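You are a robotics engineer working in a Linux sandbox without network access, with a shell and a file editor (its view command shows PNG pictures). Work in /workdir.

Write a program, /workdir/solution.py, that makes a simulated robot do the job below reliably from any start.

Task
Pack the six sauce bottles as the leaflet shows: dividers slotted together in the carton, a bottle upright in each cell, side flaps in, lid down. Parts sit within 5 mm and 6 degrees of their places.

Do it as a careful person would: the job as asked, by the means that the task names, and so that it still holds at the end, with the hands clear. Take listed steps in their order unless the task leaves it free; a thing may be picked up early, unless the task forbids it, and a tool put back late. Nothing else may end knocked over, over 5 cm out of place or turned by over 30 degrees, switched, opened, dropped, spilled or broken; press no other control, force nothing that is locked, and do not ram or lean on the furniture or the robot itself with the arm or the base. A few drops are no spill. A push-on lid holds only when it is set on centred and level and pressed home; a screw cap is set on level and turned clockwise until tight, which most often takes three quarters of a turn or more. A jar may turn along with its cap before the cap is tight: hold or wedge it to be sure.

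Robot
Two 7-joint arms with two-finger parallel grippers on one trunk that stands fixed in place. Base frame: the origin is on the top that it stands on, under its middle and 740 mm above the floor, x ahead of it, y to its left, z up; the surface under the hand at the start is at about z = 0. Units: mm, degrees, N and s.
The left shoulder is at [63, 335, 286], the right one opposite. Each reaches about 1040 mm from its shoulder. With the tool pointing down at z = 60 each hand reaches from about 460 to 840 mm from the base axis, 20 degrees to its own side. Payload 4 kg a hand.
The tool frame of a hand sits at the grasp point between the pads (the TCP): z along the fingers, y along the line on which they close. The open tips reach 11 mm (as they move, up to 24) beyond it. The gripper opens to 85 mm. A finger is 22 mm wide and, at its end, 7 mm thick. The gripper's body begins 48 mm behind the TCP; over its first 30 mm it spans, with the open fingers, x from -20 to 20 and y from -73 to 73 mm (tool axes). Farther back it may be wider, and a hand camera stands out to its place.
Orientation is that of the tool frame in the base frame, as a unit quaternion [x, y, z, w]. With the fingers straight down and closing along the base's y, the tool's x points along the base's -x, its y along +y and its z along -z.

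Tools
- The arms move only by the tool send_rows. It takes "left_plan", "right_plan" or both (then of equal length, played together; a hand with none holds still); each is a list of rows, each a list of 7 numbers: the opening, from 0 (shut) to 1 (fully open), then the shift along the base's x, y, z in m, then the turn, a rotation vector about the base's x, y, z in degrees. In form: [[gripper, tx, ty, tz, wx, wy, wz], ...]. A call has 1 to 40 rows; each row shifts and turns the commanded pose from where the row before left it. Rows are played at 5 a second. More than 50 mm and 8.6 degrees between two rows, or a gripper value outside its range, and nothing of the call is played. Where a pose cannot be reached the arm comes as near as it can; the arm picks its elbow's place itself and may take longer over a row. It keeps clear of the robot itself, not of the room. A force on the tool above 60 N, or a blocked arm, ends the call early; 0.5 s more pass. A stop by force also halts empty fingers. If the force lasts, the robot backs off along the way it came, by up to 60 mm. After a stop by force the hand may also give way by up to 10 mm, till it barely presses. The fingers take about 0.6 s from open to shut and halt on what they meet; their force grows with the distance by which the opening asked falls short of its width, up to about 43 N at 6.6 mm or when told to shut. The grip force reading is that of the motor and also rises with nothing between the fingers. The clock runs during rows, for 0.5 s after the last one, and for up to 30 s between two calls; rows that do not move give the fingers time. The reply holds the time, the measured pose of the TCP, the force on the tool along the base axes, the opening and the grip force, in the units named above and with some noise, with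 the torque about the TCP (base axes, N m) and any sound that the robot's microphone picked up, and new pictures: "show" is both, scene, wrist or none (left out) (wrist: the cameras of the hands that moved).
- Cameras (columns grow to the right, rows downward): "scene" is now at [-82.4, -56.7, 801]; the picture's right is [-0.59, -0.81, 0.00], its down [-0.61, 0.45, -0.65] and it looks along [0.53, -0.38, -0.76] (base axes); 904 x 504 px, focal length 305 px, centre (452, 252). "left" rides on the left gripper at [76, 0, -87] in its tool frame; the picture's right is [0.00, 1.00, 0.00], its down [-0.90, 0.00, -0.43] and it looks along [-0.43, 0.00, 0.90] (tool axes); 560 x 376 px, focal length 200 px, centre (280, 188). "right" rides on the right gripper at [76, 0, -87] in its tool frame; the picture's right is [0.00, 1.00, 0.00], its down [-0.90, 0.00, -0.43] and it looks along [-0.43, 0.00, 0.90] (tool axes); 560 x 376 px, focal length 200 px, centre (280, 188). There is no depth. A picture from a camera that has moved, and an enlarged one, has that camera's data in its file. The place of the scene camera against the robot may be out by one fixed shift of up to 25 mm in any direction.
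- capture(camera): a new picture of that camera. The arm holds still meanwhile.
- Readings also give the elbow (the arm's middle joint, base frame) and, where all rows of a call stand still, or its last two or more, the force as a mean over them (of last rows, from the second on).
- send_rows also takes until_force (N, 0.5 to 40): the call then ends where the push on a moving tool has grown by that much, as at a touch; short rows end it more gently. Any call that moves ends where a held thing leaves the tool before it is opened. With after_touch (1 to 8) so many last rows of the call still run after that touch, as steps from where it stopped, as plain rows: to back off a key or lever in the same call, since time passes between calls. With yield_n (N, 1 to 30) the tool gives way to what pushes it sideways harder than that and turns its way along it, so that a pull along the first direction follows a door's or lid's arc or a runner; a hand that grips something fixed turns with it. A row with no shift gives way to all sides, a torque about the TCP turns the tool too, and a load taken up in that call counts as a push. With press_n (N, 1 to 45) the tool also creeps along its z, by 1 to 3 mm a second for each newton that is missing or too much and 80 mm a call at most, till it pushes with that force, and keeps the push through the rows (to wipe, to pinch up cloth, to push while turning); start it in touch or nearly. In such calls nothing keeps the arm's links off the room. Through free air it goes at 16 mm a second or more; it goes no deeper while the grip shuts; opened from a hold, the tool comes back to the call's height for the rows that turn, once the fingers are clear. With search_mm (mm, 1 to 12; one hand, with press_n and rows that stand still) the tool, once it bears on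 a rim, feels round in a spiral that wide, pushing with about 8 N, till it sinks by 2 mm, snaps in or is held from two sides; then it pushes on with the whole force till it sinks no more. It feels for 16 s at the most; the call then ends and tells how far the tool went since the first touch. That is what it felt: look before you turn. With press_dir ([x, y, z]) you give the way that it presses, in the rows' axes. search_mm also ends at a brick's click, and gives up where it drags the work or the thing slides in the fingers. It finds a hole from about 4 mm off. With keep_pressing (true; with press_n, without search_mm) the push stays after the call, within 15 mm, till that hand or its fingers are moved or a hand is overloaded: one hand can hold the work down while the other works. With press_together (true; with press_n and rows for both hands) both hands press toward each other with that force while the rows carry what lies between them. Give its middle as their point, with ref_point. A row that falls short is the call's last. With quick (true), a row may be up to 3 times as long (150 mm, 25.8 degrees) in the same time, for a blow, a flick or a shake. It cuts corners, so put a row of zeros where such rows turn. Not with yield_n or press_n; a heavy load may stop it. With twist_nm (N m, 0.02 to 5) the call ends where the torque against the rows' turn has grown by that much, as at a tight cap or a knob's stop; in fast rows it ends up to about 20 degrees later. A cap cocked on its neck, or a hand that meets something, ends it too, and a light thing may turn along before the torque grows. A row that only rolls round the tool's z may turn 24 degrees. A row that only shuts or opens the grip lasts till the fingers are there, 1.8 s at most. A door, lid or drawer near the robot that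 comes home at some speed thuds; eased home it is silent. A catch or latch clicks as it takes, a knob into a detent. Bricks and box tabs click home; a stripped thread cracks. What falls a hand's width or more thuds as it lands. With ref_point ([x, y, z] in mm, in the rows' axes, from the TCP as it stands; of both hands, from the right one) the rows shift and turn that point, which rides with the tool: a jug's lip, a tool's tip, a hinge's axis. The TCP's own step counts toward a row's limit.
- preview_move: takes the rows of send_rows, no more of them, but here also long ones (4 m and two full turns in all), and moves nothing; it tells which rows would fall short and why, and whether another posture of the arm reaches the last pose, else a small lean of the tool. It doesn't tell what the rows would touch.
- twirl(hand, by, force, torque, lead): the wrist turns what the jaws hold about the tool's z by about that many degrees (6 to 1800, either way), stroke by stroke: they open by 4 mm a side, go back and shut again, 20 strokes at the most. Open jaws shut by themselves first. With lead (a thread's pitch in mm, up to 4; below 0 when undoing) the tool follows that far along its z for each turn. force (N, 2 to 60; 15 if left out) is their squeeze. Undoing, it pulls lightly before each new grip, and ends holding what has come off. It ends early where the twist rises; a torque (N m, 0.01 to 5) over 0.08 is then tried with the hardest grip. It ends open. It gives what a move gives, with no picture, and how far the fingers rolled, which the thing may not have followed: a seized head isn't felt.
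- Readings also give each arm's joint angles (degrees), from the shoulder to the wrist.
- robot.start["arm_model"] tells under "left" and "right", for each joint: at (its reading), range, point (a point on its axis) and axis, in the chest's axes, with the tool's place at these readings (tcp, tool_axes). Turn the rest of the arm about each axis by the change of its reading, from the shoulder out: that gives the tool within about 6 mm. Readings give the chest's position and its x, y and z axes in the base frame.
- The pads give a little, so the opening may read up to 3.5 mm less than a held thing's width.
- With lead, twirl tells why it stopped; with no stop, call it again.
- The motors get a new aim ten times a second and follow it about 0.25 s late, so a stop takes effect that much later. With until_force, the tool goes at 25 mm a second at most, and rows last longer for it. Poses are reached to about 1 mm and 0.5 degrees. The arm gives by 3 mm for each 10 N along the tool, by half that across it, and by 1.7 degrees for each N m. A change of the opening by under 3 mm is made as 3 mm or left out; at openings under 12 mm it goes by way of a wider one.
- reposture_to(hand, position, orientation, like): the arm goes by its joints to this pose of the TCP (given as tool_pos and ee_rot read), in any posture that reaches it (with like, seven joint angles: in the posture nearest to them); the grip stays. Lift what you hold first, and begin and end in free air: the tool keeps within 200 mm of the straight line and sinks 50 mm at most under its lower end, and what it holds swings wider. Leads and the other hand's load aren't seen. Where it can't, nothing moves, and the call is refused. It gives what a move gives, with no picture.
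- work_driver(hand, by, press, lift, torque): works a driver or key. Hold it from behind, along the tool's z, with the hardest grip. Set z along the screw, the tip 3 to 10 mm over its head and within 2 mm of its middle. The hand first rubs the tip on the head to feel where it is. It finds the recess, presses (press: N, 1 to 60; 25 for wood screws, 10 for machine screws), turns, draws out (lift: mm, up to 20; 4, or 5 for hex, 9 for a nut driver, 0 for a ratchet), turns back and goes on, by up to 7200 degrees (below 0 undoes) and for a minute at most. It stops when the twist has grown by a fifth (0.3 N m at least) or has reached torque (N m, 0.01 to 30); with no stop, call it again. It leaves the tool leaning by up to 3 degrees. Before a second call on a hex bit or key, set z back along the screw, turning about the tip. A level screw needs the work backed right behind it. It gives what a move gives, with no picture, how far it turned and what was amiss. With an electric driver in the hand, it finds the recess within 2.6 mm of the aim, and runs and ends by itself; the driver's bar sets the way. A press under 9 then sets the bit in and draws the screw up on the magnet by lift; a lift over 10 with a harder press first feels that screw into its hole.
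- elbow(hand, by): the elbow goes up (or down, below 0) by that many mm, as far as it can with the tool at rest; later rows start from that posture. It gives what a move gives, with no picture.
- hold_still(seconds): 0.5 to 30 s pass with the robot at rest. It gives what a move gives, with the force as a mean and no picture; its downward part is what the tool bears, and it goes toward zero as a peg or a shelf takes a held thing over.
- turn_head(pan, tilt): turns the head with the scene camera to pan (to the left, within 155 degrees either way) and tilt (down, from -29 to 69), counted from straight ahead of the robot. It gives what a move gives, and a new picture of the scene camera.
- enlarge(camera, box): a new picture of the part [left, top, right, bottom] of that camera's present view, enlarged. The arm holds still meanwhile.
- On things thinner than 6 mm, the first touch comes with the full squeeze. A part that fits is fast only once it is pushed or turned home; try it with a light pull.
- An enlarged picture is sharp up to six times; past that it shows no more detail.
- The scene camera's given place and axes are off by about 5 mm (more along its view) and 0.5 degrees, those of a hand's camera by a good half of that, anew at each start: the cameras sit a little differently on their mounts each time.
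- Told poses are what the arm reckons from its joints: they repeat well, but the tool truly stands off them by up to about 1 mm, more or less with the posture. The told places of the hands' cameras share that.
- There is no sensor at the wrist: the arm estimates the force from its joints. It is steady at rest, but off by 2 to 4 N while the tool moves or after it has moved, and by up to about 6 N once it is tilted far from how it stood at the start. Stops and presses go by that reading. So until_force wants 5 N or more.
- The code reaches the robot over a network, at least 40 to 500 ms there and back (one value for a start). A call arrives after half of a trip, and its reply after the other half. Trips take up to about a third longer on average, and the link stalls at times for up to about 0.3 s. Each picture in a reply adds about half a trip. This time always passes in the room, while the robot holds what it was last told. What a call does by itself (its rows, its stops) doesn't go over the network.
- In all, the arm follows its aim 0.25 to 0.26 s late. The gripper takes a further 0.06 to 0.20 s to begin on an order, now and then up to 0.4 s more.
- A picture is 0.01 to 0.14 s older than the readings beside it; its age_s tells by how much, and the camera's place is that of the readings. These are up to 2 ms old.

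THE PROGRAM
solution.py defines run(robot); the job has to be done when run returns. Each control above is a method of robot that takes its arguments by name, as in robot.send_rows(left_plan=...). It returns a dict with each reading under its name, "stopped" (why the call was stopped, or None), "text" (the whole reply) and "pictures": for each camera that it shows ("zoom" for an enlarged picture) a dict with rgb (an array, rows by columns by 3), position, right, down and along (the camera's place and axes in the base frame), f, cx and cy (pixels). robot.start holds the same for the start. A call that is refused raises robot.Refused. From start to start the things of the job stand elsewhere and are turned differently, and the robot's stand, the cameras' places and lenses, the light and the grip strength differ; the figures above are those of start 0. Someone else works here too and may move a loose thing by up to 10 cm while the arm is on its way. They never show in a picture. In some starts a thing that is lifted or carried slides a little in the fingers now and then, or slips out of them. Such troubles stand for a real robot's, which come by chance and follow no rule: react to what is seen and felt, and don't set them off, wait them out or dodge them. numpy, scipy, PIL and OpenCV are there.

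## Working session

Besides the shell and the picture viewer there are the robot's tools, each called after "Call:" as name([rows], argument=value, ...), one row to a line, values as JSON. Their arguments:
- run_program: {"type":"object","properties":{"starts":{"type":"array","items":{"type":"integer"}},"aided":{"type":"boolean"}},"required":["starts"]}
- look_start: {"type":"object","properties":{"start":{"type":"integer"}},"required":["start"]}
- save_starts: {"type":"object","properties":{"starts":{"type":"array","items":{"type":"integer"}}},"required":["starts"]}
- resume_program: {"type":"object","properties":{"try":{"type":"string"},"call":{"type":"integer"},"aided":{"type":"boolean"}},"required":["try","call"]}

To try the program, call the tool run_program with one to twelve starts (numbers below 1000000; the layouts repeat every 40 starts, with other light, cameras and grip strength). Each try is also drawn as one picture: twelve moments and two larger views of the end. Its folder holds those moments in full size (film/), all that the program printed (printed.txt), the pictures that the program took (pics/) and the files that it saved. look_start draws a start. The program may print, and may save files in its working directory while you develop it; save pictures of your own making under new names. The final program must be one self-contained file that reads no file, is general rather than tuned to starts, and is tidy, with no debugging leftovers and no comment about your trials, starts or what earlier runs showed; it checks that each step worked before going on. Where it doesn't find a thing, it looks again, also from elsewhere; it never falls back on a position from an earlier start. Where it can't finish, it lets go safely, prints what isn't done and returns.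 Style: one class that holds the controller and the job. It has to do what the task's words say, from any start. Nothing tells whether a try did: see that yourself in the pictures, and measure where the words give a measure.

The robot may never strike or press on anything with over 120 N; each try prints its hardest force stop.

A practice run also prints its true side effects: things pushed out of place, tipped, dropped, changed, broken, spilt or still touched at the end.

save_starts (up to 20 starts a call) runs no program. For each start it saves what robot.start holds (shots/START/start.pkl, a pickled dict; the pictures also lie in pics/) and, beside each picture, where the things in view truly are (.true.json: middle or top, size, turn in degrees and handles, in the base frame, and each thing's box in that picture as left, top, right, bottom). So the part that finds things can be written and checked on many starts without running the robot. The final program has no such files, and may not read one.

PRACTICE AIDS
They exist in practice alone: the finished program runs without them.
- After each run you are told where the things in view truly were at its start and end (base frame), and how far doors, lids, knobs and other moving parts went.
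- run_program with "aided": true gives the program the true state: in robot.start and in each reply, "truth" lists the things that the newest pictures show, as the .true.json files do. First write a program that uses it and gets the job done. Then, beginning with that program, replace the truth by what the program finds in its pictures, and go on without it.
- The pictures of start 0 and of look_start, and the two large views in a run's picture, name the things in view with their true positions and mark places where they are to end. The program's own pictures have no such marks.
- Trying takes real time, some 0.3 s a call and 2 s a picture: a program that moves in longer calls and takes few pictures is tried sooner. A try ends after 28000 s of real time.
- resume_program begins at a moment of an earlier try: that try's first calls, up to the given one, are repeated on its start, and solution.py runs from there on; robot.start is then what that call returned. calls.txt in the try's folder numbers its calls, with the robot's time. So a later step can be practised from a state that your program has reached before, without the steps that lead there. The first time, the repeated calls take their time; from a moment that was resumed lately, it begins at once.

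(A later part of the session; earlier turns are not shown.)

View /workdir/start0/pics/000_scene.png

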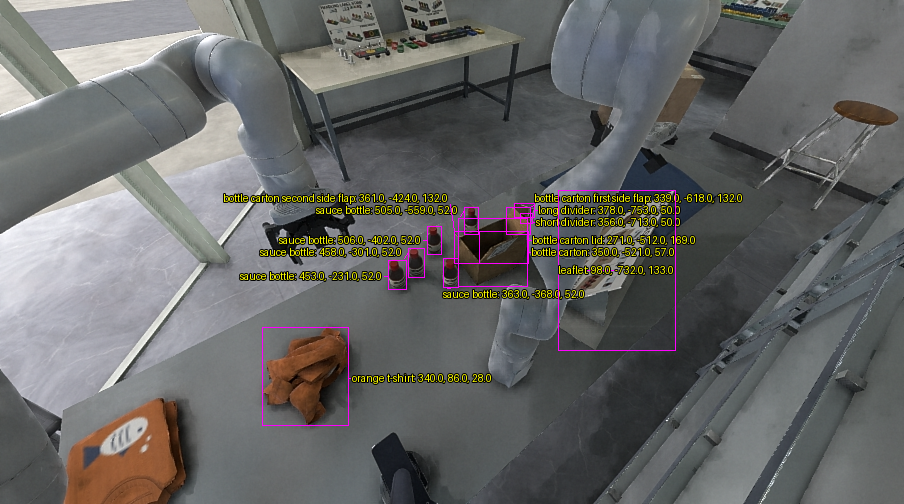

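View /workdir/runs/021_start0/film.png

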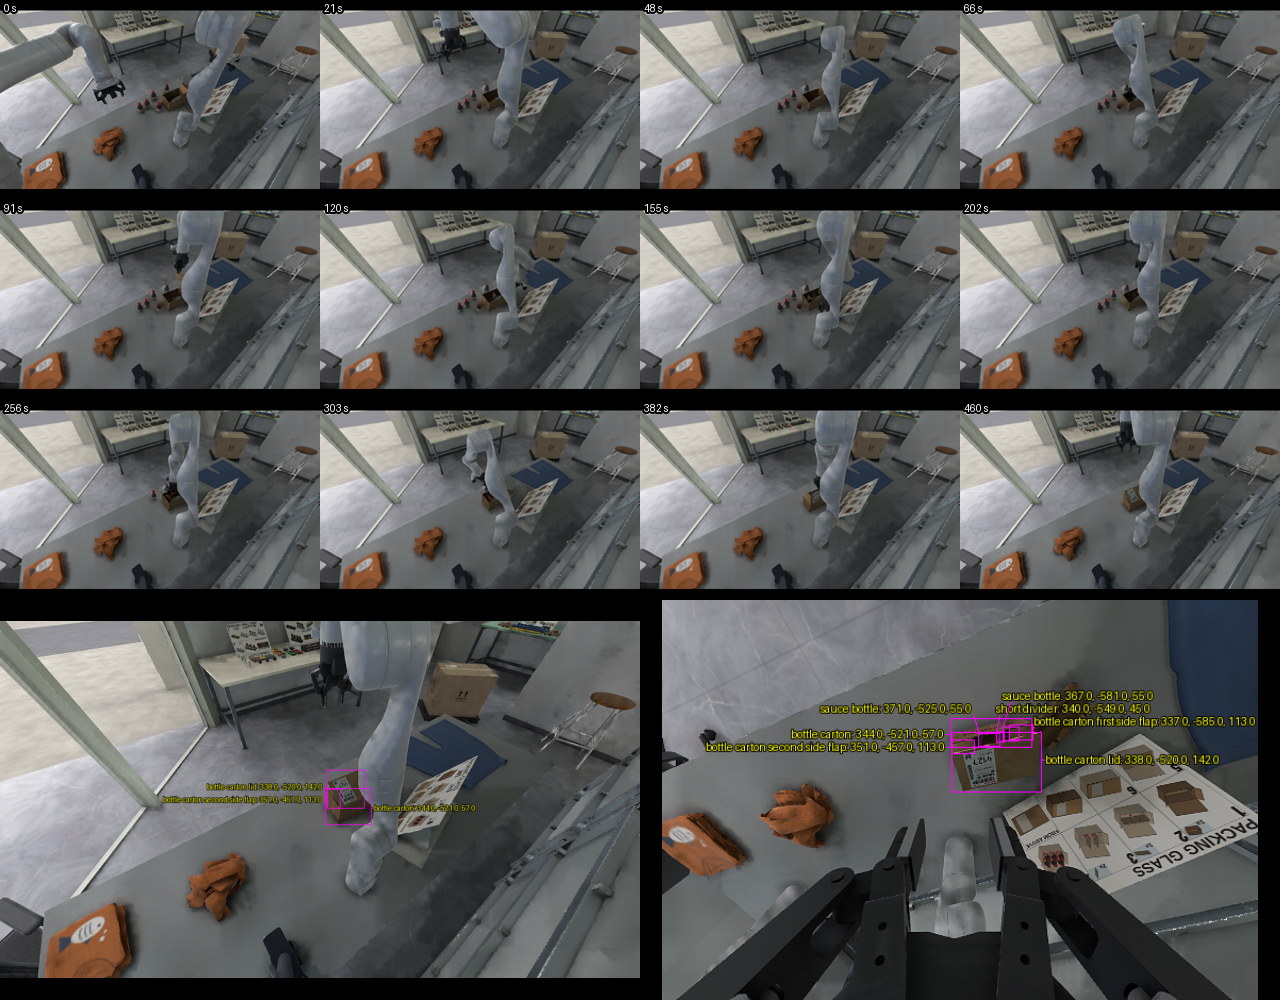

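```bash
cd /workdir && cat runs/021_start0/log.txt | cut -c1-170 | tail -70; ls runs/01[2-9]_start35; ls pics
```

```text
11 24.6 found [ 350.1 -521.1   83.6  112.   118.   118. ] [ 356. -713.  209.] 6 | [350.0, -521.0] 84.0 0 [118.0, 112.0, 118.0] q3 19.4 rt 22
17 37.4 divider 0 5.7 [0, 0] | [350.0, -521.0] 84.0 0 [118.0, 112.0, 118.0] q3 15.1 rt 34
32 60.5 div_in carton moved [ 0.4  1.1 -0.2  0.   0.   0. ] | [351.0, -520.0] 83.0 0 [118.0, 112.0, 118.0] q3 50.6 rt 63
33 65.8 seated at [ 0.3  0.2 -0.1] | [350.0, -521.0] 84.0 0 [118.0, 112.0, 118.0] q3 40.6 rt 71
36 72.1 divider 1 8.1 [0, 20] | [350.0, -521.0] 84.0 0 [118.0, 112.0, 118.0] q3 53.2 rt 83
52 102.3 seated at [0.7 0.1 0.1] | [351.0, -521.0] 84.0 0 [118.0, 112.0, 118.0] q3 25.2 rt 122
55 105.7 divider 2 7.4 [-8, 30] | [351.0, -521.0] 84.0 0 [118.0, 112.0, 118.0] q3 31.4 rt 127
71 138.3 seated at [0.2 0.2 0.2] | [351.0, -521.0] 84.0 0 [118.0, 112.1, 118.0] q3 25.5 rt 166
74 141.7 bottle [ 147. -417.] 6.8 right (0, 29) -28 | [351.0, -521.0] 84.0 0 [118.0, 112.1, 118.0] q3 29.3 rt 171
86 167.0 seated at [-0.8  0.4 -0.1] | [351.0, -521.0] 84.0 0 [118.0, 112.1, 118.0] q3 34.5 rt 197
89 170.1 bottle [ 363. -368.] 5.7 right (-58, -29) 0 | [351.0, -521.0] 84.0 0 [118.0, 112.1, 118.0] q3 37.0 rt 201
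101 199.1 seated at [-0.6  0.2 -0.2] | [351.0, -521.0] 84.0 0 [118.0, 112.1, 118.0] q3 34.5 rt 232
104 202.2 bot_after carton moved [ 1.6 -1.4  0.9  0.   0.   0. ] | [353.0, -522.0] 85.0 0 [118.0, 112.1, 118.0] q3 41.5 rt 237
104 202.2 bottle [ 458. -301.] 5.9 right (58, -29) 0 | [353.0, -522.0] 85.0 0 [118.0, 112.1, 118.0] q3 41.5 rt 237
116 228.0 seated at [ 0.1 -0.4  0.3] | [353.0, -522.0] 85.0 0 [118.0, 112.1, 118.0] q3 21.2 rt 263
119 231.2 bot_after carton moved [ 1.4  0.7 -0.9  0.   0.   0. ] | [354.0, -521.0] 84.0 0 [118.0, 112.1, 118.0] q3 24.9 rt 268
119 231.2 bottle [ 453. -231.] 8.2 right (0, -29) 0 | [354.0, -521.0] 84.0 0 [118.0, 112.1, 118.0] q3 24.9 rt 268
131 255.9 seated at [ 0.1 -0.1  0.2] | [354.0, -521.0] 84.0 0 [118.0, 112.1, 118.0] q3 17.2 rt 294
134 259.4 bottle [ 506. -402.] 2.9 right (58, 29) -28 | [354.0, -521.0] 84.0 0 [118.0, 112.1, 118.0] q3 19.8 rt 299
146 286.6 seated at [-0.6  0.5  0.1] | [354.0, -521.0] 84.0 0 [118.0, 112.1, 118.0] q3 27.7 rt 327
149 289.8 bottle [ 505. -559.] 2.7 right (-58, 29) -28 | [354.0, -521.0] 84.0 0 [118.0, 112.1, 118.0] q3 30.2 rt 332
161 315.7 seated at [-0.3  0.3  0.5] | [354.0, -521.0] 84.0 0 [118.0, 112.1, 118.0] q3 13.6 rt 360
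164 318.8 flap 8.7 [0, 180] | [354.0, -521.0] 84.0 0 [118.0, 112.1, 118.0] q3 12.9 rt 363
  !! call 169 333.1 send_rows None thud  [357.2, -584.3, 137.7] [-13.9, 26.5, 36.8, 112.5, -21.3, 47.6, -33.8]
170 341.8 held | [354.0, -521.0] 84.0 0 [0.3, 112.1, 118.0] q3 36.8 rt 393
173 345.2 flap_after carton moved [  1.3  11.4   0.    0.1 -82.2   0. ] | [354.0, -521.0] 84.0 0 [35.8, 112.2, 118.0] q3 41.6 rt 400
173 345.2 flap 8.3 [0, 180] | [354.0, -521.0] 84.0 0 [35.8, 112.2, 118.0] q3 41.6 rt 400
  !! call 178 354.0 send_rows None thud  [371.9, -449.5, 137.8] [3.9, 19.1, 31.7, 122.6, -14.9, 41.7, -58.9]
179 362.6 held | [354.0, -521.0] 84.0 0 [35.8, 112.2, 1.1] q3 31.7 rt 426
182 366.0 flap_after carton moved [ -1.3 -11.3   0.1   0.    0.1 -81.4] | [354.0, -521.0] 84.0 0 [35.9, 112.2, 36.6] q3 34.6 rt 432
182 366.0 lid 8.4 (180, 0, 0, 0) | [354.0, -521.0] 84.0 0 [35.9, 112.2, 36.6] q3 34.6 rt 432
  !! call 186 372.6 send_rows stopped in row 6 (right hand): the held thing left the tool; the commanded pose is now the measured one None  [280.6, -513.0, 215.9] [-0.2, 
188 375.3 creep 89 2.8 [0.5, 0.0, 2.3] [-0.01, -0.53, -0.05] | [340.0, -520.0] 84.0 0 [35.9, 89.8, 36.6] q3 42.3 rt 443
189 376.4 creep 88 2.8 [1.1, -2.4, 1.6] [0.05, -0.32, 0.0] | [340.0, -520.0] 84.0 0 [35.9, 88.7, 36.6] q3 42.1 rt 445
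190 377.5 creep 87 2.8 [0.8, -0.8, 1.9] [0.09, -0.48, 0.05] | [340.0, -520.0] 84.0 0 [35.9, 87.6, 36.6] q3 42.0 rt 447
191 378.6 creep 86 2.8 [0.1, -0.4, 1.7] [0.04, -0.48, 0.06] | [340.0, -520.0] 84.0 0 [35.9, 86.8, 36.6] q3 41.9 rt 449
192 379.6 creep 85 2.8 [0.1, -2.6, 3.7] [0.28, -0.34, -0.14] | [340.0, -520.0] 84.0 0 [35.9, 85.6, 36.6] q3 41.8 rt 451
193 380.7 creep 84 2.8 [-1.7, -1.2, 3.1] [0.12, -0.64, -0.09] | [340.0, -520.0] 84.0 0 [35.9, 84.8, 36.6] q3 41.7 rt 453
194 381.8 creep 83 2.8 [-4.2, -2.7, 2.7] [0.27, -0.78, -0.04] | [340.0, -520.0] 84.0 0 [35.7, 84.4, 36.4] q3 41.6 rt 455
195 382.9 creep 82 3.2 [-5.0, -0.1, 4.1] [0.06, -1.08, -0.04] | [340.0, -520.0] 84.0 0 [35.5, 84.2, 36.1] q3 41.5 rt 459
196 383.9 creep 81 3.2 [-6.8, -1.4, 5.9] [0.24, -1.4, -0.04] | [341.0, -520.0] 84.0 1 [35.2, 84.0, 35.8] q3 41.4 rt 461
197 385.0 creep 80 3.2 [-4.6, -0.2, 7.6] [0.06, -1.21, 0.0] | [342.0, -520.0] 84.0 1 [34.9, 83.9, 35.4] q3 41.4 rt 463
198 386.1 creep 79 3.5 [-7.1, 0.4, 10.3] [0.02, -1.44, 0.01] | [342.0, -520.0] 84.0 1 [34.5, 83.7, 35.0] q3 41.3 rt 465
199 387.2 creep 78 3.5 [-7.2, -0.7, 14.5] [0.2, -1.59, 0.04] | [343.0, -520.0] 84.0 2 [34.0, 83.6, 34.5] q3 41.2 rt 467
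200 388.2 creep 77 4.0 [-6.8, -1.5, 15.2] [0.13, -1.31, 0.07] | [344.0, -521.0] 84.0 2 [33.5, 83.4, 33.9] q3 41.0 rt 469
201 389.3 creep 76 4.5 [-6.4, -0.8, 16.1] [0.14, -1.55, 0.11] | [345.0, -521.0] 84.0 2 [33.0, 83.3, 33.3] q3 40.9 rt 471
202 392.2 creep 76 4.5 [-5.8, -1.1, 14.0] [0.16, -1.55, 0.09] | [345.0, -521.0] 84.0 2 [31.5, 83.0, 31.7] q3 40.9 rt 476
203 395.0 creep 76 4.5 [-5.1, -1.3, 12.2] [0.17, -1.51, 0.07] | [346.0, -521.0] 84.0 1 [29.9, 82.6, 30.1] q3 40.9 rt 481
204 397.9 creep 76 4.8 [-4.4, -1.1, 10.2] [0.14, -1.46, 0.05] | [346.0, -521.0] 84.0 1 [28.2, 82.2, 28.3] q3 40.9 rt 486
205 400.7 creep 76 4.8 [-4.3, -0.5, 9.1] [0.13, -1.4, 0.06] | [346.0, -521.0] 84.0 1 [26.3, 81.7, 26.4] q3 40.8 rt 491
206 403.6 creep 76 4.5 [-3.6, -1.3, 6.6] [0.17, -1.32, 0.06] | [346.0, -521.0] 84.0 0 [24.3, 81.0, 24.4] q3 40.8 rt 496
207 406.4 creep 76 4.5 [-1.7, -1.5, 4.6] [0.19, -1.2, 0.04] | [346.0, -521.0] 84.0 0 [22.2, 80.2, 22.2] q3 40.8 rt 501
208 409.3 creep 76 3.2 [1.7, -1.9, 2.6] [0.21, -1.2, 0.01] | [346.0, -521.0] 84.0 0 [19.3, 79.0, 19.4] q3 40.7 rt 506
209 410.4 creep 75 3.2 [-0.2, -1.4, 4.4] [0.03, -1.34, 0.01] | [346.0, -521.0] 84.0 0 [18.1, 78.0, 18.1] q3 40.6 rt 508
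210 411.5 creep 74 3.2 [0.2, -1.9, 4.9] [0.07, -1.33, -0.04] | [346.0, -521.0] 84.0 0 [16.7, 76.9, 16.7] q3 40.4 rt 510
211 412.6 creep 73 3.2 [1.8, -3.4, 4.8] [0.09, -1.25, -0.08] | [346.0, -521.0] 84.0 0 [15.1, 75.8, 15.2] q3 40.3 rt 512
212 413.7 creep 72 3.2 [2.2, -2.6, 4.0] [-0.08, -1.17, 0.0] | [346.0, -521.0] 84.0 0 [13.6, 74.4, 13.6] q3 40.1 rt 514
213 414.8 creep 71 3.2 [1.5, -1.9, 2.9] [-0.18, -1.22, -0.07] | [345.0, -521.0] 84.0 0 [12.2, 73.1, 12.2] q3 40.0 rt 516
214 415.9 creep 70 2.8 [3.1, -0.3, 5.0] [-0.3, -1.04, 0.05] | [345.0, -521.0] 84.0 0 [11.1, 71.8, 11.1] q3 39.8 rt 518
215 416.9 creep 69 2.8 [3.2, -0.9, 4.6] [-0.07, -1.08, 0.0] | [345.0, -521.0] 84.0 0 [10.3, 70.9, 10.3] q3 39.7 rt 520
216 418.0 creep 68 2.8 [2.7, -0.7, 5.7] [0.06, -0.95, -0.08] | [344.0, -521.0] 84.0 0 [9.6, 69.4, 9.6] q3 39.5 rt 522
217 419.1 creep 67 2.8 [1.5, -2.0, 2.8] [0.24, -0.99, -0.07] | [344.0, -521.0] 84.0 0 [9.0, 68.4, 9.0] q3 39.4 rt 524
218 420.2 creep 66 2.8 [1.8, -2.9, 3.6] [0.41, -0.78, -0.12] | [344.0, -521.0] 84.0 0 [8.6, 67.4, 8.6] q3 39.3 rt 526
220 422.9 pushing | [344.0, -521.0] 84.0 0 [4.9, 50.6, 4.9] q3 38.6 rt 531
223 448.4 held [-0.4  0.3  1.5] | [344.0, -521.0] 84.0 0 [0.5, -0.0, 0.5] q3 33.4 rt 572
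226 456.5 lid_after carton moved [-10.3   0.6  -0.1 -85.1 -33.4 -34.1] | [344.0, -521.0] 84.0 0 [2.5, 27.1, 2.5] q3 38.5 rt 584
runs/012_start35:
calls.txt
film
film.png
pics
printed.txt
s00_a.pkl
s00_a.png
s01_down.pkl
s01_down.png
s02_up.pkl
s02_up.png
s03_up.pkl
s03_up.png
solution.py

runs/013_start35:
calls.txt
film
film.png
pics
printed.txt
s00_a.pkl
s00_a.png
solution.py

runs/014_start35:
calls.txt
film
film.png
pics
printed.txt
solution.py

runs/015_start35:
calls.txt
film
film.png
pics
printed.txt
s00_after.pkl
s00_after.png
s01_after.pkl
s01_after.png
s02_side.pkl
s02_side.png
solution.py

runs/016_start35:
calls.txt
film
film.png
pics
printed.txt
s00_a.pkl
s00_a.png
solution.py

runs/017_start35:
calls.txt
film
film.png
pics
printed.txt
s00_a.pkl
s00_a.png
solution.py

runs/018_start35:
calls.txt
film
film.png
pics
printed.txt
s00_a.pkl
s00_a.png
solution.py

runs/019_start35:
calls.txt
film
film.png
pics
printed.txt
s00_a.pkl
s00_a.png
s01_end.pkl
s01_end.png
solution.py
```

```bash
cd /workdir && for r in 012 013 014 015 016 017 018 019; do echo "== $r"; grep -v '^$' runs/${r}_start35/printed.txt | cut -c1-150 | awk 'NR<=3 || NR%4==0' | tail -14; done
```

```text
== 012
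   ## a [('bottle', [310.0, -386.0, 57.0], -108.0, 0)] [('lid', 112.1), ('secon', 118.0), ('first', 118.0)] 0
go r [ 439.1 -427.   330. ] err [ 0.3 -0.  -0.5] [ 0.1  0.3 -0.3] F [-0.8, 0.5, -0.6] w 0.0 20.1 t 309.4  
go r [ 439.1 -427.   229. ] err [ 0.4 -0.5 -1.3] [ 0.1  0.3 -0.3] F [0.6, -0.7, 0.3] w 0.0 20.2 t 310.6  
go r [ 410.1 -417.7  233.5] err [ 0.6 -0.3 -0.7] [ 0.   0.2 -0.3] F [0.6, 0.3, -1.1] w 0.0 20.2 t 312.5  
go r [ 352.9 -399.5  237. ] err [ 0.9 -0.4 -0.8] [ 0.   0.2 -0.3] F [0.6, -0.6, 1.0] w 0.0 20.2 t 316.3  
go r [ 309.8 -385.8  211.8] err [ 1.4 -0.4 -1.2] [ 0.   0.2 -0.3] F [-0.8, -0.5, -0.4] w 0.0 20.4 t 319.8  
go r [ 284.5 -377.7  167.3] err [ 0.6 -0.7 -1. ] [ 0.1  0.3 -0.3] F [-1.1, -0.7, 0.0] w 0.0 15.3 t 323.3  
go r [ 280.9 -376.6  141.5] err [ 1.3 -0.3 -0.1] [ 0.1  0.3 -0.3] F [-0.9, -0.6, 0.8] w 0.0 15.1 t 326.0 stopped in row 2 (right hand): the force on t
go r [ 304.1 -384.   205.4] err [-0.2 -0.1  0.3] [0. 0. 0.] F [-0.4, 0.0, -0.2] w 0.0 19.7 t 335.1  
   ## up [('bottle', [310.0, -386.0, 57.0], -108.0, 0)] [('lid', 25.8), ('secon', 143.0), ('first', 143.0)] 46
== 013
   ## a [('bottle', [310.0, -386.0, 57.0], -108.0, 0)] [('lid', 25.8), ('secon', 143.0), ('first', 143.0)] 0
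go r [ 304.  -383.8  205.4] err [ 0.5  0.  -0.6] [0.2 0.4 0. ] F [0.6, 1.7, -1.2] w 0.0 20.1 t 351.1  
go r [ 280.8 -376.4  141.5] err [0.2 0.3 0.1] [0.1 0.3 0. ] F [0.1, -1.9, -0.7] w 0.0 15.9 t 353.1  [('heard', 'thud')]
go r [ 280.8 -376.4  125.5] err [ 0.3  0.3 14.9] [0.  0.1 0. ] F [-8.2, 1.1, 42.8] w 0.0 15.4 t 354.8  
go r [ 280.8 -376.4  141.5] err [ 0.6  1.  -0.2] [ 0.2  0.3 -0.1] F [0.0, -1.1, 0.8] w 0.0 14.6 t 358.6  [('heard', 'thud')]
   ## wait 365.2 [312.0, -386.0, 57.0] -108.0 0 [('first', 170.0), ('lid', 0.1), ('secon', 170.0)] 
go r [ 382.6 -330.2  134. ] err [0.7 0.8 6.6] [0.  0.2 0. ] F [-2.4, 0.3, 18.3] w 0.0 14.9 t 369.9  [('heard', 'thud')]
go r [ 305.7 -386.5  205.4] err [ 0.4  1.8 -0.5] [-0.2  0.3  0. ] F [0.5, 0.1, -2.4] w 0.0 20.4 t 377.3  
go r [ 282.6 -378.8  141.5] err [1.  1.7 0.3] [0.1 0.3 0. ] F [1.3, -1.2, -0.6] w 0.0 14.8 t 382.1  [('heard', 'thud')]
go r [ 305.7 -386.5  205.4] err [1.3 2.  0.3] [0.  0.2 0. ] F [-0.1, 1.7, -1.5] w 0.0 20.5 t 386.9  
   ## cycle 390.0 [312.0, -389.0, 57.0] -108.0 0 [('first', 144.1), ('lid', 24.7), ('secon', 144.1)] 
go r [ 282.6 -378.8  141.5] err [1.2 1.  0.2] [0.1 0.3 0. ] F [0.8, 0.0, 1.9] w 0.0 15.7 t 394.7  [('heard', 'thud')]
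== 014
go r [ 439.4 -427.   330. ] err [-0.7  0.3 -0.3] [0. 0. 0.] F [-0.3, -1.8, -2.0] w 0.0 20.3 t 462.9  
go r [ 439.4 -427.   229. ] err [ 0.5 -0.3  0.3] [-0.1  0.   0. ] F [-1.2, 0.8, -0.9] w 0.0 20.1 t 464.8  
go r [ 410.5 -417.7  233.5] err [ 0.5  0.2 -0.4] [0.  0.  0.1] F [0.0, -0.3, -0.3] w 0.0 20.5 t 466.8  
   ## lid110 466.8 [311.0, -386.0, 57.0] -108.0 0 [('first', 36.0), ('lid', 107.0), ('secon', 36.5)] 
   ## lid86 469.8 [311.0, -386.0, 57.0] -108.0 0 [('first', 36.0), ('lid', 86.4), ('secon', 36.5)] 
   ## lid83 471.3 [311.0, -386.0, 57.0] -108.0 0 [('first', 35.9), ('lid', 84.6), ('secon', 36.4)] 
   ## lid81 472.9 [310.0, -385.0, 57.0] -108.0 0 [('first', 35.7), ('lid', 84.4), ('secon', 36.2)] 
   ## wait 495.1 [306.0, -384.0, 57.0] -108.0 0 [('first', 32.5), ('lid', 84.3), ('secon', 32.7)] 
   ## wait 506.0 [302.0, -383.0, 58.0] -108.0 1 [('first', 29.7), ('lid', 83.3), ('secon', 30.5)] 
   ## wait 516.7 [297.0, -382.0, 58.0] -108.0 1 [('first', 26.0), ('lid', 82.5), ('secon', 27.2)] 
   ## wait 527.3 [294.0, -381.0, 58.0] -108.0 1 [('first', 20.8), ('lid', 80.3), ('secon', 21.2)] 
   ## wait 538.2 [292.0, -380.0, 57.0] -108.0 0 [('first', 11.6), ('lid', 73.7), ('secon', 11.6)] 
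   ## wait 549.3 [291.0, -380.0, 57.0] -108.0 0 [('first', 7.8), ('lid', 65.6), ('secon', 7.8)] 
   ## wait 560.3 [291.0, -380.0, 57.0] -108.0 0 [('first', 6.0), ('lid', 57.7), ('secon', 6.0)] 
== 015
go r [ 296.9 -381.5  217.6] err [-0.5  0.2 -0.5] [0. 0. 0.] F [0.5, -0.6, -1.2] w 0.0 20.7 t 561.3  
   ## lid50 561.3 [291.0, -380.0, 57.0] -108.0 0 [('first', 4.7), ('lid', 49.7), ('secon', 4.7)] 
go r [ 285.  -377.7  205.4] err [-0.5  0.3 -0.3] [0. 0. 0.] F [0.2, 0.0, -0.6] w 0.0 20.8 t 562.5  
   ## lid40 562.5 [291.0, -380.0, 57.0] -108.0 0 [('first', 3.6), ('lid', 39.7), ('secon', 3.6)] 
   ## lid20 564.8 [291.0, -380.0, 57.0] -108.0 0 [('first', 2.0), ('lid', 20.1), ('secon', 2.0)] 
   ## lid5 566.9 [291.0, -380.0, 57.0] -108.0 0 [('first', 0.9), ('lid', 5.1), ('secon', 0.9)] 
   ## lid0 568.5 [291.0, -380.0, 57.0] -108.0 0 [('first', 0.5), ('lid', -0.0), ('secon', 0.5)] thud
go r [ 261.8 -370.2  241.5] err [-0.6  0.2  0. ] [0. 0. 0.] F [0.1, 0.2, -1.8] w 0.0 20.2 t 572.9  
   ## after [('bottle', [291.0, -380.0, 57.0], -108.0, 0)] [('lid', 30.6), ('secon', 2.8), ('first', 2.8)] 32
go r [ 261.8 -370.2  241.5] err [-0.6 -0.2 -0.6] [ 0.1 -0.   0. ] F [-2.2, 0.2, -1.9] w 0.0 20.3 t 593.1  
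go r [ 261.9 -370.2  134.5] err [-0.5  0.4  6.2] [ 0.1 -0.   0.1] F [-3.5, 0.3, 18.7] w 0.0 15.2 t 604.6  [('heard', 'thud')]
   ## up 613.5 [292.0, -380.0, 57.0] -108.0 0 [('first', 2.5), ('lid', 27.1), ('secon', 2.5)] 
jump [ 296.1 -508.9  190.1] [-59.  35.   0. 100. -20.  86. -21.] -> [296.5, -508.9, 190.3] [-57.6, 34.8, 1.4, 99.6, -20.6, 86.7, -20.2] 635.1 None
== 016
go r [ 374.4 -406.4  220.6] err [ 1.7  1.4 -0.8] [ 0.4 -0.1 -0. ] F [0.4, -1.8, -2.5] w 25.2 0.1 t 377.5  
go r [ 339.8 -395.4  217.4] err [ 1.6  0.8 -0.3] [ 0.3 -0.1 -0.3] F [-0.5, -0.1, -0.8] w 25.2 0.0 t 388.4  
go r [ 411.9 -418.3  209.1] err [ 1.1  0.7 -0.9] [ 0.4  0.3 -0.3] F [-0.6, 0.0, 0.6] w 25.2 0.2 t 393.1  
go r [ 450.1 -430.5  172.4] err [0.9 1.2 0.1] [ 0.4  0.1 -0.4] F [-0.6, 0.8, -0.2] w 25.2 0.0 t 403.4  
go r [ 408.  -417.1  211.2] err [ 1.3  1.3 -0.8] [ 0.3 -0.2 -0.3] F [1.1, 0.1, -0.6] w 25.9 0.0 t 407.7  
   ## wait 418.4 [310.0, -386.0, 57.0] -108.0 0 [('first', 118.6), ('lid', 58.5), ('secon', 118.6)] 
go r [ 376.6 -407.1  220.4] err [ 0.9  1.5 -1.1] [ 0.4 -0.1 -0.3] F [-1.0, -0.5, 0.2] w 25.6 0.1 t 423.1  
   ## wait 433.8 [310.0, -386.0, 57.0] -108.0 0 [('first', 118.6), ('lid', 162.5), ('secon', 118.6)] 
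   ## rel out 3 437.7 [310.0, -386.0, 57.0] -108.0 0 [('first', 118.6), ('lid', 139.1), ('secon', 118.6)] 
go r [ 308.3 -385.3  202. ] err [ 0.8  1.8 -0.2] [ 0.5 -0.1 -0.1] F [-0.4, -0.1, -0.3] w 25.6 0.5 t 443.2  
   ## rel in 4 453.1 [310.0, -386.0, 57.0] -108.0 0 [('first', 118.7), ('lid', 83.9), ('secon', 118.7)] 
go r [ 459.7 -433.5  151.9] err [ 0.9  2.4 -1. ] [ 0.2  0.1 -0.5] F [-0.3, -0.5, 1.2] w 25.2 0.7 t 458.8  
go r [ 436.4 -426.1  190.2] err [ 1.5  2.8 -0.4] [ 0.3 -0.2 -0.3] F [0.1, -1.0, -0.5] w 85.2 0.1 t 469.3  
go r [ 365.7 -403.6  336. ] err [ 0.7  2.1 -0.2] [ 0.7  0.1 -0.4] F [0.3, 0.3, -2.5] w 85.2 0.2 t 473.2  
== 017
   ## a [('bottle', [310.0, -386.0, 57.0], -108.0, 0)] [('lid', 118.9), ('first', 118.7), ('secon', 118.7)] 1
   ## on 476.1 [310.0, -386.0, 57.0] -108.0 0 [('first', 118.7), ('lid', 118.9), ('secon', 118.7)] 
55 58.4 83.7 25.3
135 133.5 106.5 -27.0
100 94.3 91.3 -3.0
80 83.8 83.8 0.0
== 018
   ## a [('bottle', [310.0, -386.0, 57.0], -108.0, 0)] [('lid', 112.1), ('secon', 118.0), ('first', 118.0)] 0
97.1 96.7 96.7 96.7 0.0
81.7 82.0 88.2 88.2 6.2
73.2 73.4 85.4 85.4 12.0
49.2 50.8 67.8 67.8 17.0
1.2000000000000028 2.2 27.4 27.4 25.2
== 019
   ## a [('bottle', [311.0, -386.0, 57.0], -108.0, 0)] [('lid', 112.5), ('secon', 36.5), ('first', 36.0)] 0
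   ## on F[-0.3  1.3  0.5] M0.06 T0.14 w51.6 466.9 [311.0, -386.0, 57.0] -108.0 0 [('first', 36.0), ('lid', 112.5), ('secon', 36.5)] 
   ## grip F[ 1.  -1.2 -0.3] M0.00 T-0.13 w2.9 472.4 [311.0, -386.0, 57.0] -108.0 0 [('first', 36.0), ('lid', 90.0), ('secon', 36.5)] 
   ## 88 F[ 0.7 -1.9  3.1] M-0.22 T-0.36 w2.9 475.1 [311.0, -386.0, 57.0] -108.0 0 [('first', 36.1), ('lid', 88.3), ('secon', 36.5)] 
   ## 83 F[ 3.  -1.6  2.1] M-0.33 T-0.70 w2.9 486.2 [310.0, -386.0, 57.0] -108.0 0 [('first', 35.3), ('lid', 84.4), ('secon', 35.7)] 
   ## 79 F[ 3.5 -1.7  6.6] M-0.73 T-1.25 w4.3 497.3 [307.0, -385.0, 57.0] -108.0 1 [('first', 32.1), ('lid', 83.4), ('secon', 32.3)] 
   ## 74 F[ 3.3 -2.5  6.9] M-0.68 T-1.26 w6.8 508.4 [303.0, -384.0, 58.0] -108.0 1 [('first', 26.8), ('lid', 81.9), ('secon', 26.8)] 
   ## off F[-0.1 -0.2 -1.9] M0.05 T0.17 w34.0 518.5 [301.0, -382.0, 57.0] -108.0 0 [('first', 36.0), ('lid', 88.2), ('secon', 36.4)] 
```

```bash
cd /workdir && ls runs/004_start0 runs/005_start4 runs/006_start35 runs/004_start0/pics runs/005_start4/pics; cat dev/base.py
```

```text
runs/004_start0:
bot.pkl
bot.png
botz.pkl
botz.png
calls.txt
cart.pkl
cart.png
cartz.pkl
cartz.png
div.pkl
div.png
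divz.pkl
divz.png
film
film.png
full.pkl
full.png
leaf.pkl
leaf.png
leafz.pkl
leafz.png
leafz1.pkl
leafz1.png
leafz2.pkl
leafz2.png
leafz3.pkl
leafz3.png
leafz4.pkl
leafz4.png
pics
printed.txt
solution.py

runs/004_start0/pics:
000_left.json
000_left.png
000_right.json
000_right.png
000_scene.json
000_scene.png
007_right.json
007_right.png
008_zoom.json
008_zoom.png
009_zoom.json
009_zoom.png
010_zoom.json
010_zoom.png
011_zoom.json
011_zoom.png
012_zoom.json
012_zoom.png
017_right.json
017_right.png
018_zoom.json
018_zoom.png
019_zoom.json
019_zoom.png
023_right.json
023_right.png
025_zoom.json
025_zoom.png
032_left.json
032_left.png
033_zoom.json
033_zoom.png

runs/005_start4:
calls.txt
film
film.png
pics
printed.txt
solution.py
top.pkl
top.png

runs/005_start4/pics:
000_left.json
000_left.png
000_right.json
000_right.png
000_scene.json
000_scene.png
004_right.json
004_right.png

runs/006_start35:
calls.txt
cart0.pkl
cart0.png
cart1.pkl
cart1.png
cart2.pkl
cart2.png
cartz0.pkl
cartz0.png
cartz1.pkl
cartz1.png
cartz2.pkl
cartz2.png
div0.pkl
div0.png
div1.pkl
div1.png
div2.pkl
div2.png
divz0.pkl
divz0.png
divz1.pkl
divz1.png
divz2.pkl
divz2.png
film
film.png
half.pkl
half.png
hand0.pkl
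hand0.png
hand1.pkl
hand1.png
hand2.pkl
hand2.png
hand3.pkl
hand3.png
leaf.pkl
leaf.png
leafz.pkl
leafz.png
leafz1.pkl
leafz1.png
leafz2.pkl
leafz2.png
leafz3.pkl
leafz3.png
leafz4.pkl
leafz4.png
pics
printed.txt
shut.pkl
shut.png
solution.py
top.pkl
top.png
import numpy as np, pickle, cv2, time
from scipy.spatial.transform import Rotation as Rot
def unit(v):
    v=np.asarray(v,float); return v/np.linalg.norm(v)
def down(yaw,tilt=0):
    # tool x points along yaw; tilt>0 swings fingertips toward tool x
    R=Rot.from_euler('z',yaw,degrees=True)*Rot.from_matrix(np.diag([1.,-1,-1]))
    return R*Rot.from_euler('y',tilt,degrees=True)
class B:
    def __init__(s,robot):
        s.r=robot; s.last=robot.start; s.g={h:min(1,robot.start[h+'_width']/85) for h in('left','right')}; s.n=0
    def pose(s,h): return np.array(s.last[h+'_tool_pos']),Rot.from_quat(s.last[h+'_ee_rot'])
    def go(s,h,p=None,R=None,g=None,step=45,hold=0,**k):
        p0,R0=s.pose(h)
        p=p0 if p is None else np.array(p,float); R=R0 if R is None else R
        if g is not None: s.g[h]=g
        w=(R*R0.inv()).as_rotvec(degrees=True); d=p-p0
        n=int(max(1,np.ceil(np.linalg.norm(d)/step),np.ceil(np.linalg.norm(w)/8)))
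        rows=[[s.g[h],*(d/n/1000),*(w/n)]]*n+[[s.g[h],0,0,0,0,0,0]]*hold
        rows=[[float(x) for x in r] for r in rows]
        for i in range(0,len(rows),40):
            s.last=s.r.send_rows(**{h+'_plan':rows[i:i+40]},**k)
            if s.last['stopped']: break
        L=s.last
        print('go',h,np.round(p,1),'->',L[h+'_tool_pos'],'rerr %.1f'%np.degrees((s.pose(h)[1]*R.inv()).magnitude()),'F',L[h+'_wrist_force'],'w',L[h+'_width'],L[h+'_gripper_force'],'q',L[h+'_joint angles'],'t',L['t'],L['stopped'],[ (k,v) for k,v in L.items() if k not in s.r.start and "allow" not in k])
        return L
    def look(s,h,target,yaw,pitch,dist):
        # camera looks horizontally toward yaw, pitch below the horizon
        R=down(yaw+180,-(90-pitch-25.4))
        al=R.apply([-.43,0,.903]); c=np.array(target)-dist*al
        return c-R.apply([76,0,-87]),R
    def snap(s,cam,name,box=None):
        r=s.r.capture(camera=cam) if box is None else s.r.enlarge(camera=cam,box=box)
        p=list(r['pictures'].values())[0]
        cv2.imwrite(name+'.png',p['rgb'][:,:,::-1]); pickle.dump(r,open(name+'.pkl','wb'))
        return r
```

View /workdir/runs/006_start35/leafz.png

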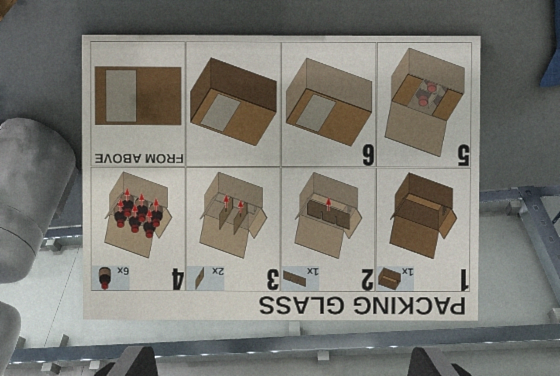

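```bash
cd /workdir && grep -v '^go' runs/018_start35/printed.txt | cut -c1-160; grep -v '^go' runs/017_start35/printed.txt | cut -c1-160;  grep -v '^go' runs/016_start35/printed.txt | cut -c1-160; grep -v '^go' runs/013_start35/printed.txt | cut -c1-160; grep -v '^go' runs/015_start35/printed.txt | cut -c1-160
```

```text
   ## a [('bottle', [310.0, -386.0, 57.0], -108.0, 0)] [('lid', 112.1), ('secon', 118.0), ('first', 118.0)] 0
97.1 96.7 96.7 96.7 0.0
81.7 82.0 88.2 88.2 6.2
73.2 73.4 85.4 85.4 12.0
69.2 70.1 81.9 81.9 11.8
65.2 66.2 78.5 78.5 12.3
61.2 61.9 75.4 75.4 13.5
49.2 50.8 67.8 67.8 17.0
37.2 38.5 58.6 58.6 20.1
25.200000000000003 26.9 49.1 49.1 22.2
13.200000000000003 15.1 38.9 38.9 23.8
1.2000000000000028 2.2 27.4 27.4 25.2
0 1.3 25.8 25.8 24.5
   ## a [('bottle', [310.0, -386.0, 57.0], -108.0, 0)] [('lid', 118.9), ('first', 118.7), ('secon', 118.7)] 1
   ## on 476.1 [310.0, -386.0, 57.0] -108.0 0 [('first', 118.7), ('lid', 118.9), ('secon', 118.7)] 
55 58.4 83.7 25.3
135 133.5 106.5 -27.0
55 58.9 83.7 24.8
115 110.7 96.4 -14.3
55 59.0 83.8 24.8
100 94.3 91.3 -3.0
55 58.8 83.8 25.0
90 84.9 83.7 -1.2
55 59.2 83.8 24.6
80 83.8 83.8 0.0
55 59.1 83.8 24.7
72 78.7 79.8 1.1
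55 59.2 83.8 24.6
   ## a [('bottle', [310.0, -386.0, 57.0], -108.0, 0)] [('lid', 112.1), ('secon', 118.0), ('first', 118.0)] 0
   ## on 313.6 [310.0, -386.0, 57.0] -108.0 0 [('first', 118.0), ('lid', 112.1), ('secon', 118.0)] 
   ## wait 323.7 [310.0, -386.0, 57.0] -108.0 0 [('first', 118.2), ('lid', 58.9), ('secon', 118.2)] 
   ## rel in 0 327.1 [310.0, -386.0, 57.0] -108.0 0 [('first', 118.3), ('lid', 73.4), ('secon', 118.3)] 
   ## wait 339.1 [310.0, -386.0, 57.0] -108.0 0 [('first', 118.3), ('lid', 162.6), ('secon', 118.3)] 
   ## rel out 0 342.8 [310.0, -386.0, 57.0] -108.0 0 [('first', 118.3), ('lid', 139.0), ('secon', 118.3)] 
   ## wait 354.9 [310.0, -386.0, 57.0] -108.0 0 [('first', 118.3), ('lid', 59.1), ('secon', 118.3)] 
   ## rel in 1 358.6 [310.0, -386.0, 57.0] -108.0 0 [('first', 118.3), ('lid', 84.4), ('secon', 118.3)] 
   ## wait 370.9 [310.0, -386.0, 57.0] -108.0 0 [('first', 118.3), ('lid', 162.9), ('secon', 118.3)] 
   ## rel out 1 374.8 [310.0, -386.0, 57.0] -108.0 0 [('first', 118.3), ('lid', 139.4), ('secon', 118.3)] 
   ## wait 386.9 [310.0, -386.0, 57.0] -108.0 0 [('first', 118.5), ('lid', 58.7), ('secon', 118.5)] 
   ## rel in 2 390.4 [310.0, -386.0, 57.0] -108.0 0 [('first', 118.5), ('lid', 84.2), ('secon', 118.5)] 
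   ## wait 402.4 [310.0, -386.0, 57.0] -108.0 0 [('first', 118.5), ('lid', 162.9), ('secon', 118.5)] 
   ## rel out 2 406.3 [310.0, -386.0, 57.0] -108.0 0 [('first', 118.5), ('lid', 139.1), ('secon', 118.5)] 
   ## wait 418.4 [310.0, -386.0, 57.0] -108.0 0 [('first', 118.6), ('lid', 58.5), ('secon', 118.6)] 
   ## rel in 3 421.8 [310.0, -386.0, 57.0] -108.0 0 [('first', 118.6), ('lid', 84.0), ('secon', 118.6)] 
   ## wait 433.8 [310.0, -386.0, 57.0] -108.0 0 [('first', 118.6), ('lid', 162.5), ('secon', 118.6)] 
   ## rel out 3 437.7 [310.0, -386.0, 57.0] -108.0 0 [('first', 118.6), ('lid', 139.1), ('secon', 118.6)] 
   ## wait 449.8 [310.0, -386.0, 57.0] -108.0 0 [('first', 118.7), ('lid', 58.5), ('secon', 118.7)] 
   ## rel in 4 453.1 [310.0, -386.0, 57.0] -108.0 0 [('first', 118.7), ('lid', 83.9), ('secon', 118.7)] 
   ## wait 465.4 [310.0, -386.0, 57.0] -108.0 0 [('first', 118.7), ('lid', 163.0), ('secon', 118.7)] 
   ## rel out 4 469.3 [310.0, -386.0, 57.0] -108.0 0 [('first', 118.7), ('lid', 139.0), ('secon', 118.7)] 
   ## a [('bottle', [310.0, -386.0, 57.0], -108.0, 0)] [('lid', 25.8), ('secon', 143.0), ('first', 143.0)] 0
   ## press front 354.8 [310.0, -386.0, 57.0] -108.0 0 [('first', 170.0), ('lid', -0.0), ('secon', 170.0)] 
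   ## after front press 356.6 [311.0, -386.0, 57.0] -108.0 0 [('first', 143.6), ('lid', 25.1), ('secon', 143.6)] 
   ## crease 362.7 [311.0, -386.0, 57.0] -108.0 0 [('first', 170.0), ('lid', 0.1), ('secon', 170.0)] thud
   ## wait 365.2 [312.0, -386.0, 57.0] -108.0 0 [('first', 170.0), ('lid', 0.1), ('secon', 170.0)] 
   ## after crease 367.2 [312.0, -386.0, 57.0] -108.0 0 [('first', 143.9), ('lid', 24.8), ('secon', 143.9)] 
   ## after wipe 376.1 [312.0, -389.0, 57.0] -108.0 0 [('first', 143.9), ('lid', 24.8), ('secon', 143.9)] 
   ## cycle 380.6 [312.0, -389.0, 57.0] -108.0 0 [('first', 144.1), ('lid', 24.7), ('secon', 144.1)] 
   ## cycle 383.7 [312.0, -389.0, 57.0] -108.0 0 [('first', 144.1), ('lid', 24.7), ('secon', 144.1)] 
   ## cycle 386.9 [312.0, -389.0, 57.0] -108.0 0 [('first', 144.1), ('lid', 24.7), ('secon', 144.1)] 
   ## cycle 390.0 [312.0, -389.0, 57.0] -108.0 0 [('first', 144.1), ('lid', 24.7), ('secon', 144.1)] 
   ## cycle 393.1 [312.0, -389.0, 57.0] -108.0 0 [('first', 144.1), ('lid', 24.7), ('secon', 144.1)] 
   ## cycle 396.3 [312.0, -389.0, 57.0] -108.0 0 [('first', 144.1), ('lid', 24.6), ('secon', 144.1)] 
   ## lid50 561.3 [291.0, -380.0, 57.0] -108.0 0 [('first', 4.7), ('lid', 49.7), ('secon', 4.7)] 
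   ## lid40 562.5 [291.0, -380.0, 57.0] -108.0 0 [('first', 3.6), ('lid', 39.7), ('secon', 3.6)] 
   ## lid30 563.6 [291.0, -380.0, 57.0] -108.0 0 [('first', 2.8), ('lid', 30.1), ('secon', 2.8)] 
   ## lid20 564.8 [291.0, -380.0, 57.0] -108.0 0 [('first', 2.0), ('lid', 20.1), ('secon', 2.0)] 
   ## lid10 566.0 [291.0, -380.0, 57.0] -108.0 0 [('first', 1.2), ('lid', 10.1), ('secon', 1.2)] 
   ## lid5 566.9 [291.0, -380.0, 57.0] -108.0 0 [('first', 0.9), ('lid', 5.1), ('secon', 0.9)] 
   ## lid2 567.7 [291.0, -380.0, 57.0] -108.0 0 [('first', 0.7), ('lid', 2.1), ('secon', 0.7)] 
   ## lid0 568.5 [291.0, -380.0, 57.0] -108.0 0 [('first', 0.5), ('lid', -0.0), ('secon', 0.5)] thud
   ## lid-1 569.3 [291.0, -380.0, 57.0] -108.0 0 [('first', 0.5), ('lid', -0.0), ('secon', 0.5)] 
   ## wait 570.8 [291.0, -380.0, 57.0] -108.0 0 [('first', 0.5), ('lid', -0.0), ('secon', 0.5)] 
   ## up 572.9 [291.0, -380.0, 57.0] -108.0 0 [('first', 2.8), ('lid', 30.6), ('secon', 2.8)] 
   ## wait 575.5 [291.0, -380.0, 57.0] -108.0 0 [('first', 2.8), ('lid', 30.6), ('secon', 2.8)] 
   ## wait 581.1 [291.0, -380.0, 57.0] -108.0 0 [('first', 2.8), ('lid', 30.6), ('secon', 2.8)] 
   ## after [('bottle', [291.0, -380.0, 57.0], -108.0, 0)] [('lid', 30.6), ('secon', 2.8), ('first', 2.8)] 32
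   ## down 584.4 [291.0, -380.0, 57.0] -108.0 0 [('first', 0.5), ('lid', -0.0), ('secon', 0.5)] thud
   ## wait 591.0 [292.0, -380.0, 57.0] -108.0 0 [('first', 0.5), ('lid', -0.0), ('secon', 0.5)] 
   ## up 593.1 [292.0, -380.0, 57.0] -108.0 0 [('first', 2.5), ('lid', 27.4), ('secon', 2.5)] 
   ## wait 595.6 [292.0, -380.0, 57.0] -108.0 0 [('first', 2.5), ('lid', 27.4), ('secon', 2.5)] 
   ## wait 601.2 [292.0, -380.0, 57.0] -108.0 0 [('first', 2.5), ('lid', 27.4), ('secon', 2.5)] 
   ## down 604.6 [292.0, -380.0, 57.0] -108.0 0 [('first', 0.5), ('lid', -0.0), ('secon', 0.5)] thud
   ## wait 611.1 [292.0, -380.0, 57.0] -108.0 0 [('first', 0.5), ('lid', -0.0), ('secon', 0.5)] 
   ## up 613.5 [292.0, -380.0, 57.0] -108.0 0 [('first', 2.5), ('lid', 27.1), ('secon', 2.5)] 
   ## wait 616.0 [292.0, -380.0, 57.0] -108.0 0 [('first', 2.5), ('lid', 27.1), ('secon', 2.5)] 
   ## wait 631.6 [292.0, -380.0, 57.0] -108.0 0 [('first', 2.5), ('lid', 27.1), ('secon', 2.5)] 
   ## after [('bottle', [292.0, -380.0, 57.0], -108.0, 0)] [('lid', 27.1), ('secon', 2.5), ('first', 2.5)] 94
jump [ 296.1 -508.9  190.1] [-59.  35.   0. 100. -20.  86. -21.] -> [296.5, -508.9, 190.3] [-57.6, 34.8, 1.4, 99.6, -20.6, 86.7, -20.2] 635.1 None
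   ## side [('bottle', [292.0, -380.0, 57.0], -108.0, 0)] [('lid', 27.1), ('secon', 2.5), ('first', 2.5)] 99
```

```bash
cd /workdir && cat dev/slide.py dev/slide2.py; OMP_NUM_THREADS=1 python3 dev/slide.py 2>&1 | cut -c1-220 | head -50
```

```text
import sys,pickle,glob,numpy as np
from scipy.spatial.transform import Rotation as R
for d in sys.argv[1:]:
    L=pickle.load(open(d+'/data.pkl','rb'))[1]; out=[]; ref=None; mx=0;tl=0
    for name,k,r in L:
        if 'right_tool_pos' not in r: continue
        held=False
        for h in ('right','left'):
            if r[h+'_gripper_force']>15 and r[h+'_width']>1.5:
                p=np.array(r[h+'_tool_pos']); Q=R.from_quat(r[h+'_ee_rot'])
                c=[t for t in r['truth'] if ('divider' in t['name'] and 'rest' not in t['name'] if r[h+'_width']<10 else t['name']=='sauce bottle')]
                if not c: held=True; continue
                t=min(c,key=lambda t:np.linalg.norm(t['centre']-p+[0,0,50])); rel=Q.inv().apply(t['centre']-p); held=True
                if np.linalg.norm(rel)>90: continue
                if ref is None: ref=rel; mx=0; tl=0
                mx=max(mx,np.linalg.norm(rel-ref)); tl=max(tl,t['tilt']); F=r[h+'_gripper_force']
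        if not held and ref is not None: out.append('%.1f/%d'%(mx,tl)); ref=None
    print(d,F,*out)
import sys,pickle,glob,numpy as np
from scipy.spatial.transform import Rotation as R
for d in sys.argv[1:]:
    L=pickle.load(open(d+'/data.pkl','rb'))[1]; ref=None; print(d)
    for n,(name,k,r) in enumerate(L):
        if 'right_tool_pos' not in r: continue
        h='right'
        if r[h+'_gripper_force']>15 and r[h+'_width']>1.5:
                p=np.array(r[h+'_tool_pos']); Q=R.from_quat(r[h+'_ee_rot'])
                c=[t for t in r['truth'] if ('divider' in t['name'] and 'rest' not in t['name'] if r[h+'_width']<10 else t['name']=='sauce bottle')]
                if not c: continue
                t=min(c,key=lambda t:np.linalg.norm(t['centre']-p+[0,0,50])); rel=Q.inv().apply(t['centre']-p)
                if np.linalg.norm(rel)>90: continue
                if ref is not None and np.linalg.norm(rel-ref[0])>2.2: print(n,t['name'],ref[0].round(1),'->',rel.round(1),'tilt',t['tilt'],'t',ref[1],r['t'],'z',ref[2],p[2],'w',r[h+'_width'],r['stopped'],r.get('heard'))
                ref=rel,r['t'],p[2]
        else: ref=None
```

```bash
cd /workdir && cat dev/layouts.py dev/plantest.py; python3 - <<'E'
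import sys; sys.path[:0]=['dev']
import numpy as np
from layouts import *
print([k for k in dir() if not k.startswith('_')])
E
```

```text
import json,glob,pickle,numpy as np
def things(s):
    out=[]
    for f in glob.glob(f'/workdir/shots/{s}/pics/*.true.json'):
        for t in json.load(open(f))['things']:
            if not any(o['name']==t['name'] and o['centre']==t['centre'] for o in out): out.append(t)
    T={}
    for t in out: T.setdefault(t['name'],[]).append(t)
    return T
if __name__=='__main__':
  for s in range(40):
    T=things(s); st=pickle.load(open(f'/workdir/shots/{s}/start.pkl','rb'))
    L=T.get('leaflet',[None])[0]
    def loc(p):
        a=np.radians(L['yaw']); d=np.array(p[:2])-L['centre'][:2]
        return np.array([d[0]*np.cos(a)+d[1]*np.sin(a),-d[0]*np.sin(a)+d[1]*np.cos(a)])
    def dist(p): return np.linalg.norm(np.maximum(np.abs(loc(p))-[210,96],0))
    txt=''
    if L:
        for k in ('bottle carton','bottle carton lid','long divider','short divider','sauce bottle'):
            if k in T:
                t=min(T[k],key=lambda t:dist(t['centre'])); txt+=' %s %d%s'%(k[-6:],dist(t['centre']),loc(t['centre']).round() if dist(t['centre'])<130 else '')
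    print(s,'L',np.round(st['left_tool_pos']),'R',np.round(st['right_tool_pos']),'nb',len(T.get('sauce bottle',[])),L and (L['centre'][:2],L['yaw']),txt)
import sys,pickle,time,numpy as np
sys.path[:0]=['/workdir','/workdir/dev']
from solution import *
from layouts import things
class R:
    Refused=Exception
class P(Aided):
    def move(s,*a,**k): return True
    def travel(s,*a,**k): raise StopIteration
    def note(s,*a): print(a[0][0],round(a[1]),end=';')
for n in map(int,sys.argv[1:]) if sys.argv[1:] else range(40):
    r=R(); r.start=pickle.load(open(f'/workdir/shots/{n}/start.pkl','rb')); a=P(r); a.T=things(n); t0=time.time()
    try: a.carton=a.true_carton()
    except KeyError: c=a.T['bottle carton'][0]; a.carton=np.array([*c['centre'][:2],c['yaw'],112,118,118])
    a.bottles=[np.array(t['centre'][:2]) for t in a.T['sauce bottle']]
    print(n,end=' ')
    if 'divider rest' in a.T:
        a.rest=a.true_rest()
        for i in range(3):
            p=a.plan_divider(i); print('D%.0f'%p[1],end=' '); a.seated.append(i)
            if i==0: d=a.roomier_shift(); a.carton=a.carton.astype(float); a.carton[:2]+=d; print(d.round(),end='')
    a.seated=[0,1,2]
    while a.bottles:
        spot=min(a.bottles,key=lambda spot:min(np.linalg.norm(spot-at[:2]) for at in a.shoulder.values()))
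        try: p=a.plan_bottle(spot); print('B%.0f%s'%(p[0],p[1][0]),end=' '); a.filled.append(p[2])
        except ValueError: print('NONE',spot,end=' ')
        a.bottles=[b for b in a.bottles if b is not spot]
    for f in (lambda:a.fold_flap(-1),lambda:a.fold_flap(1),a.close_lid):
        try: f()
        except StopIteration: pass
    print(' %.0fs'%(time.time()-t0))
['glob', 'json', 'np', 'pickle', 'sys', 'things']
```

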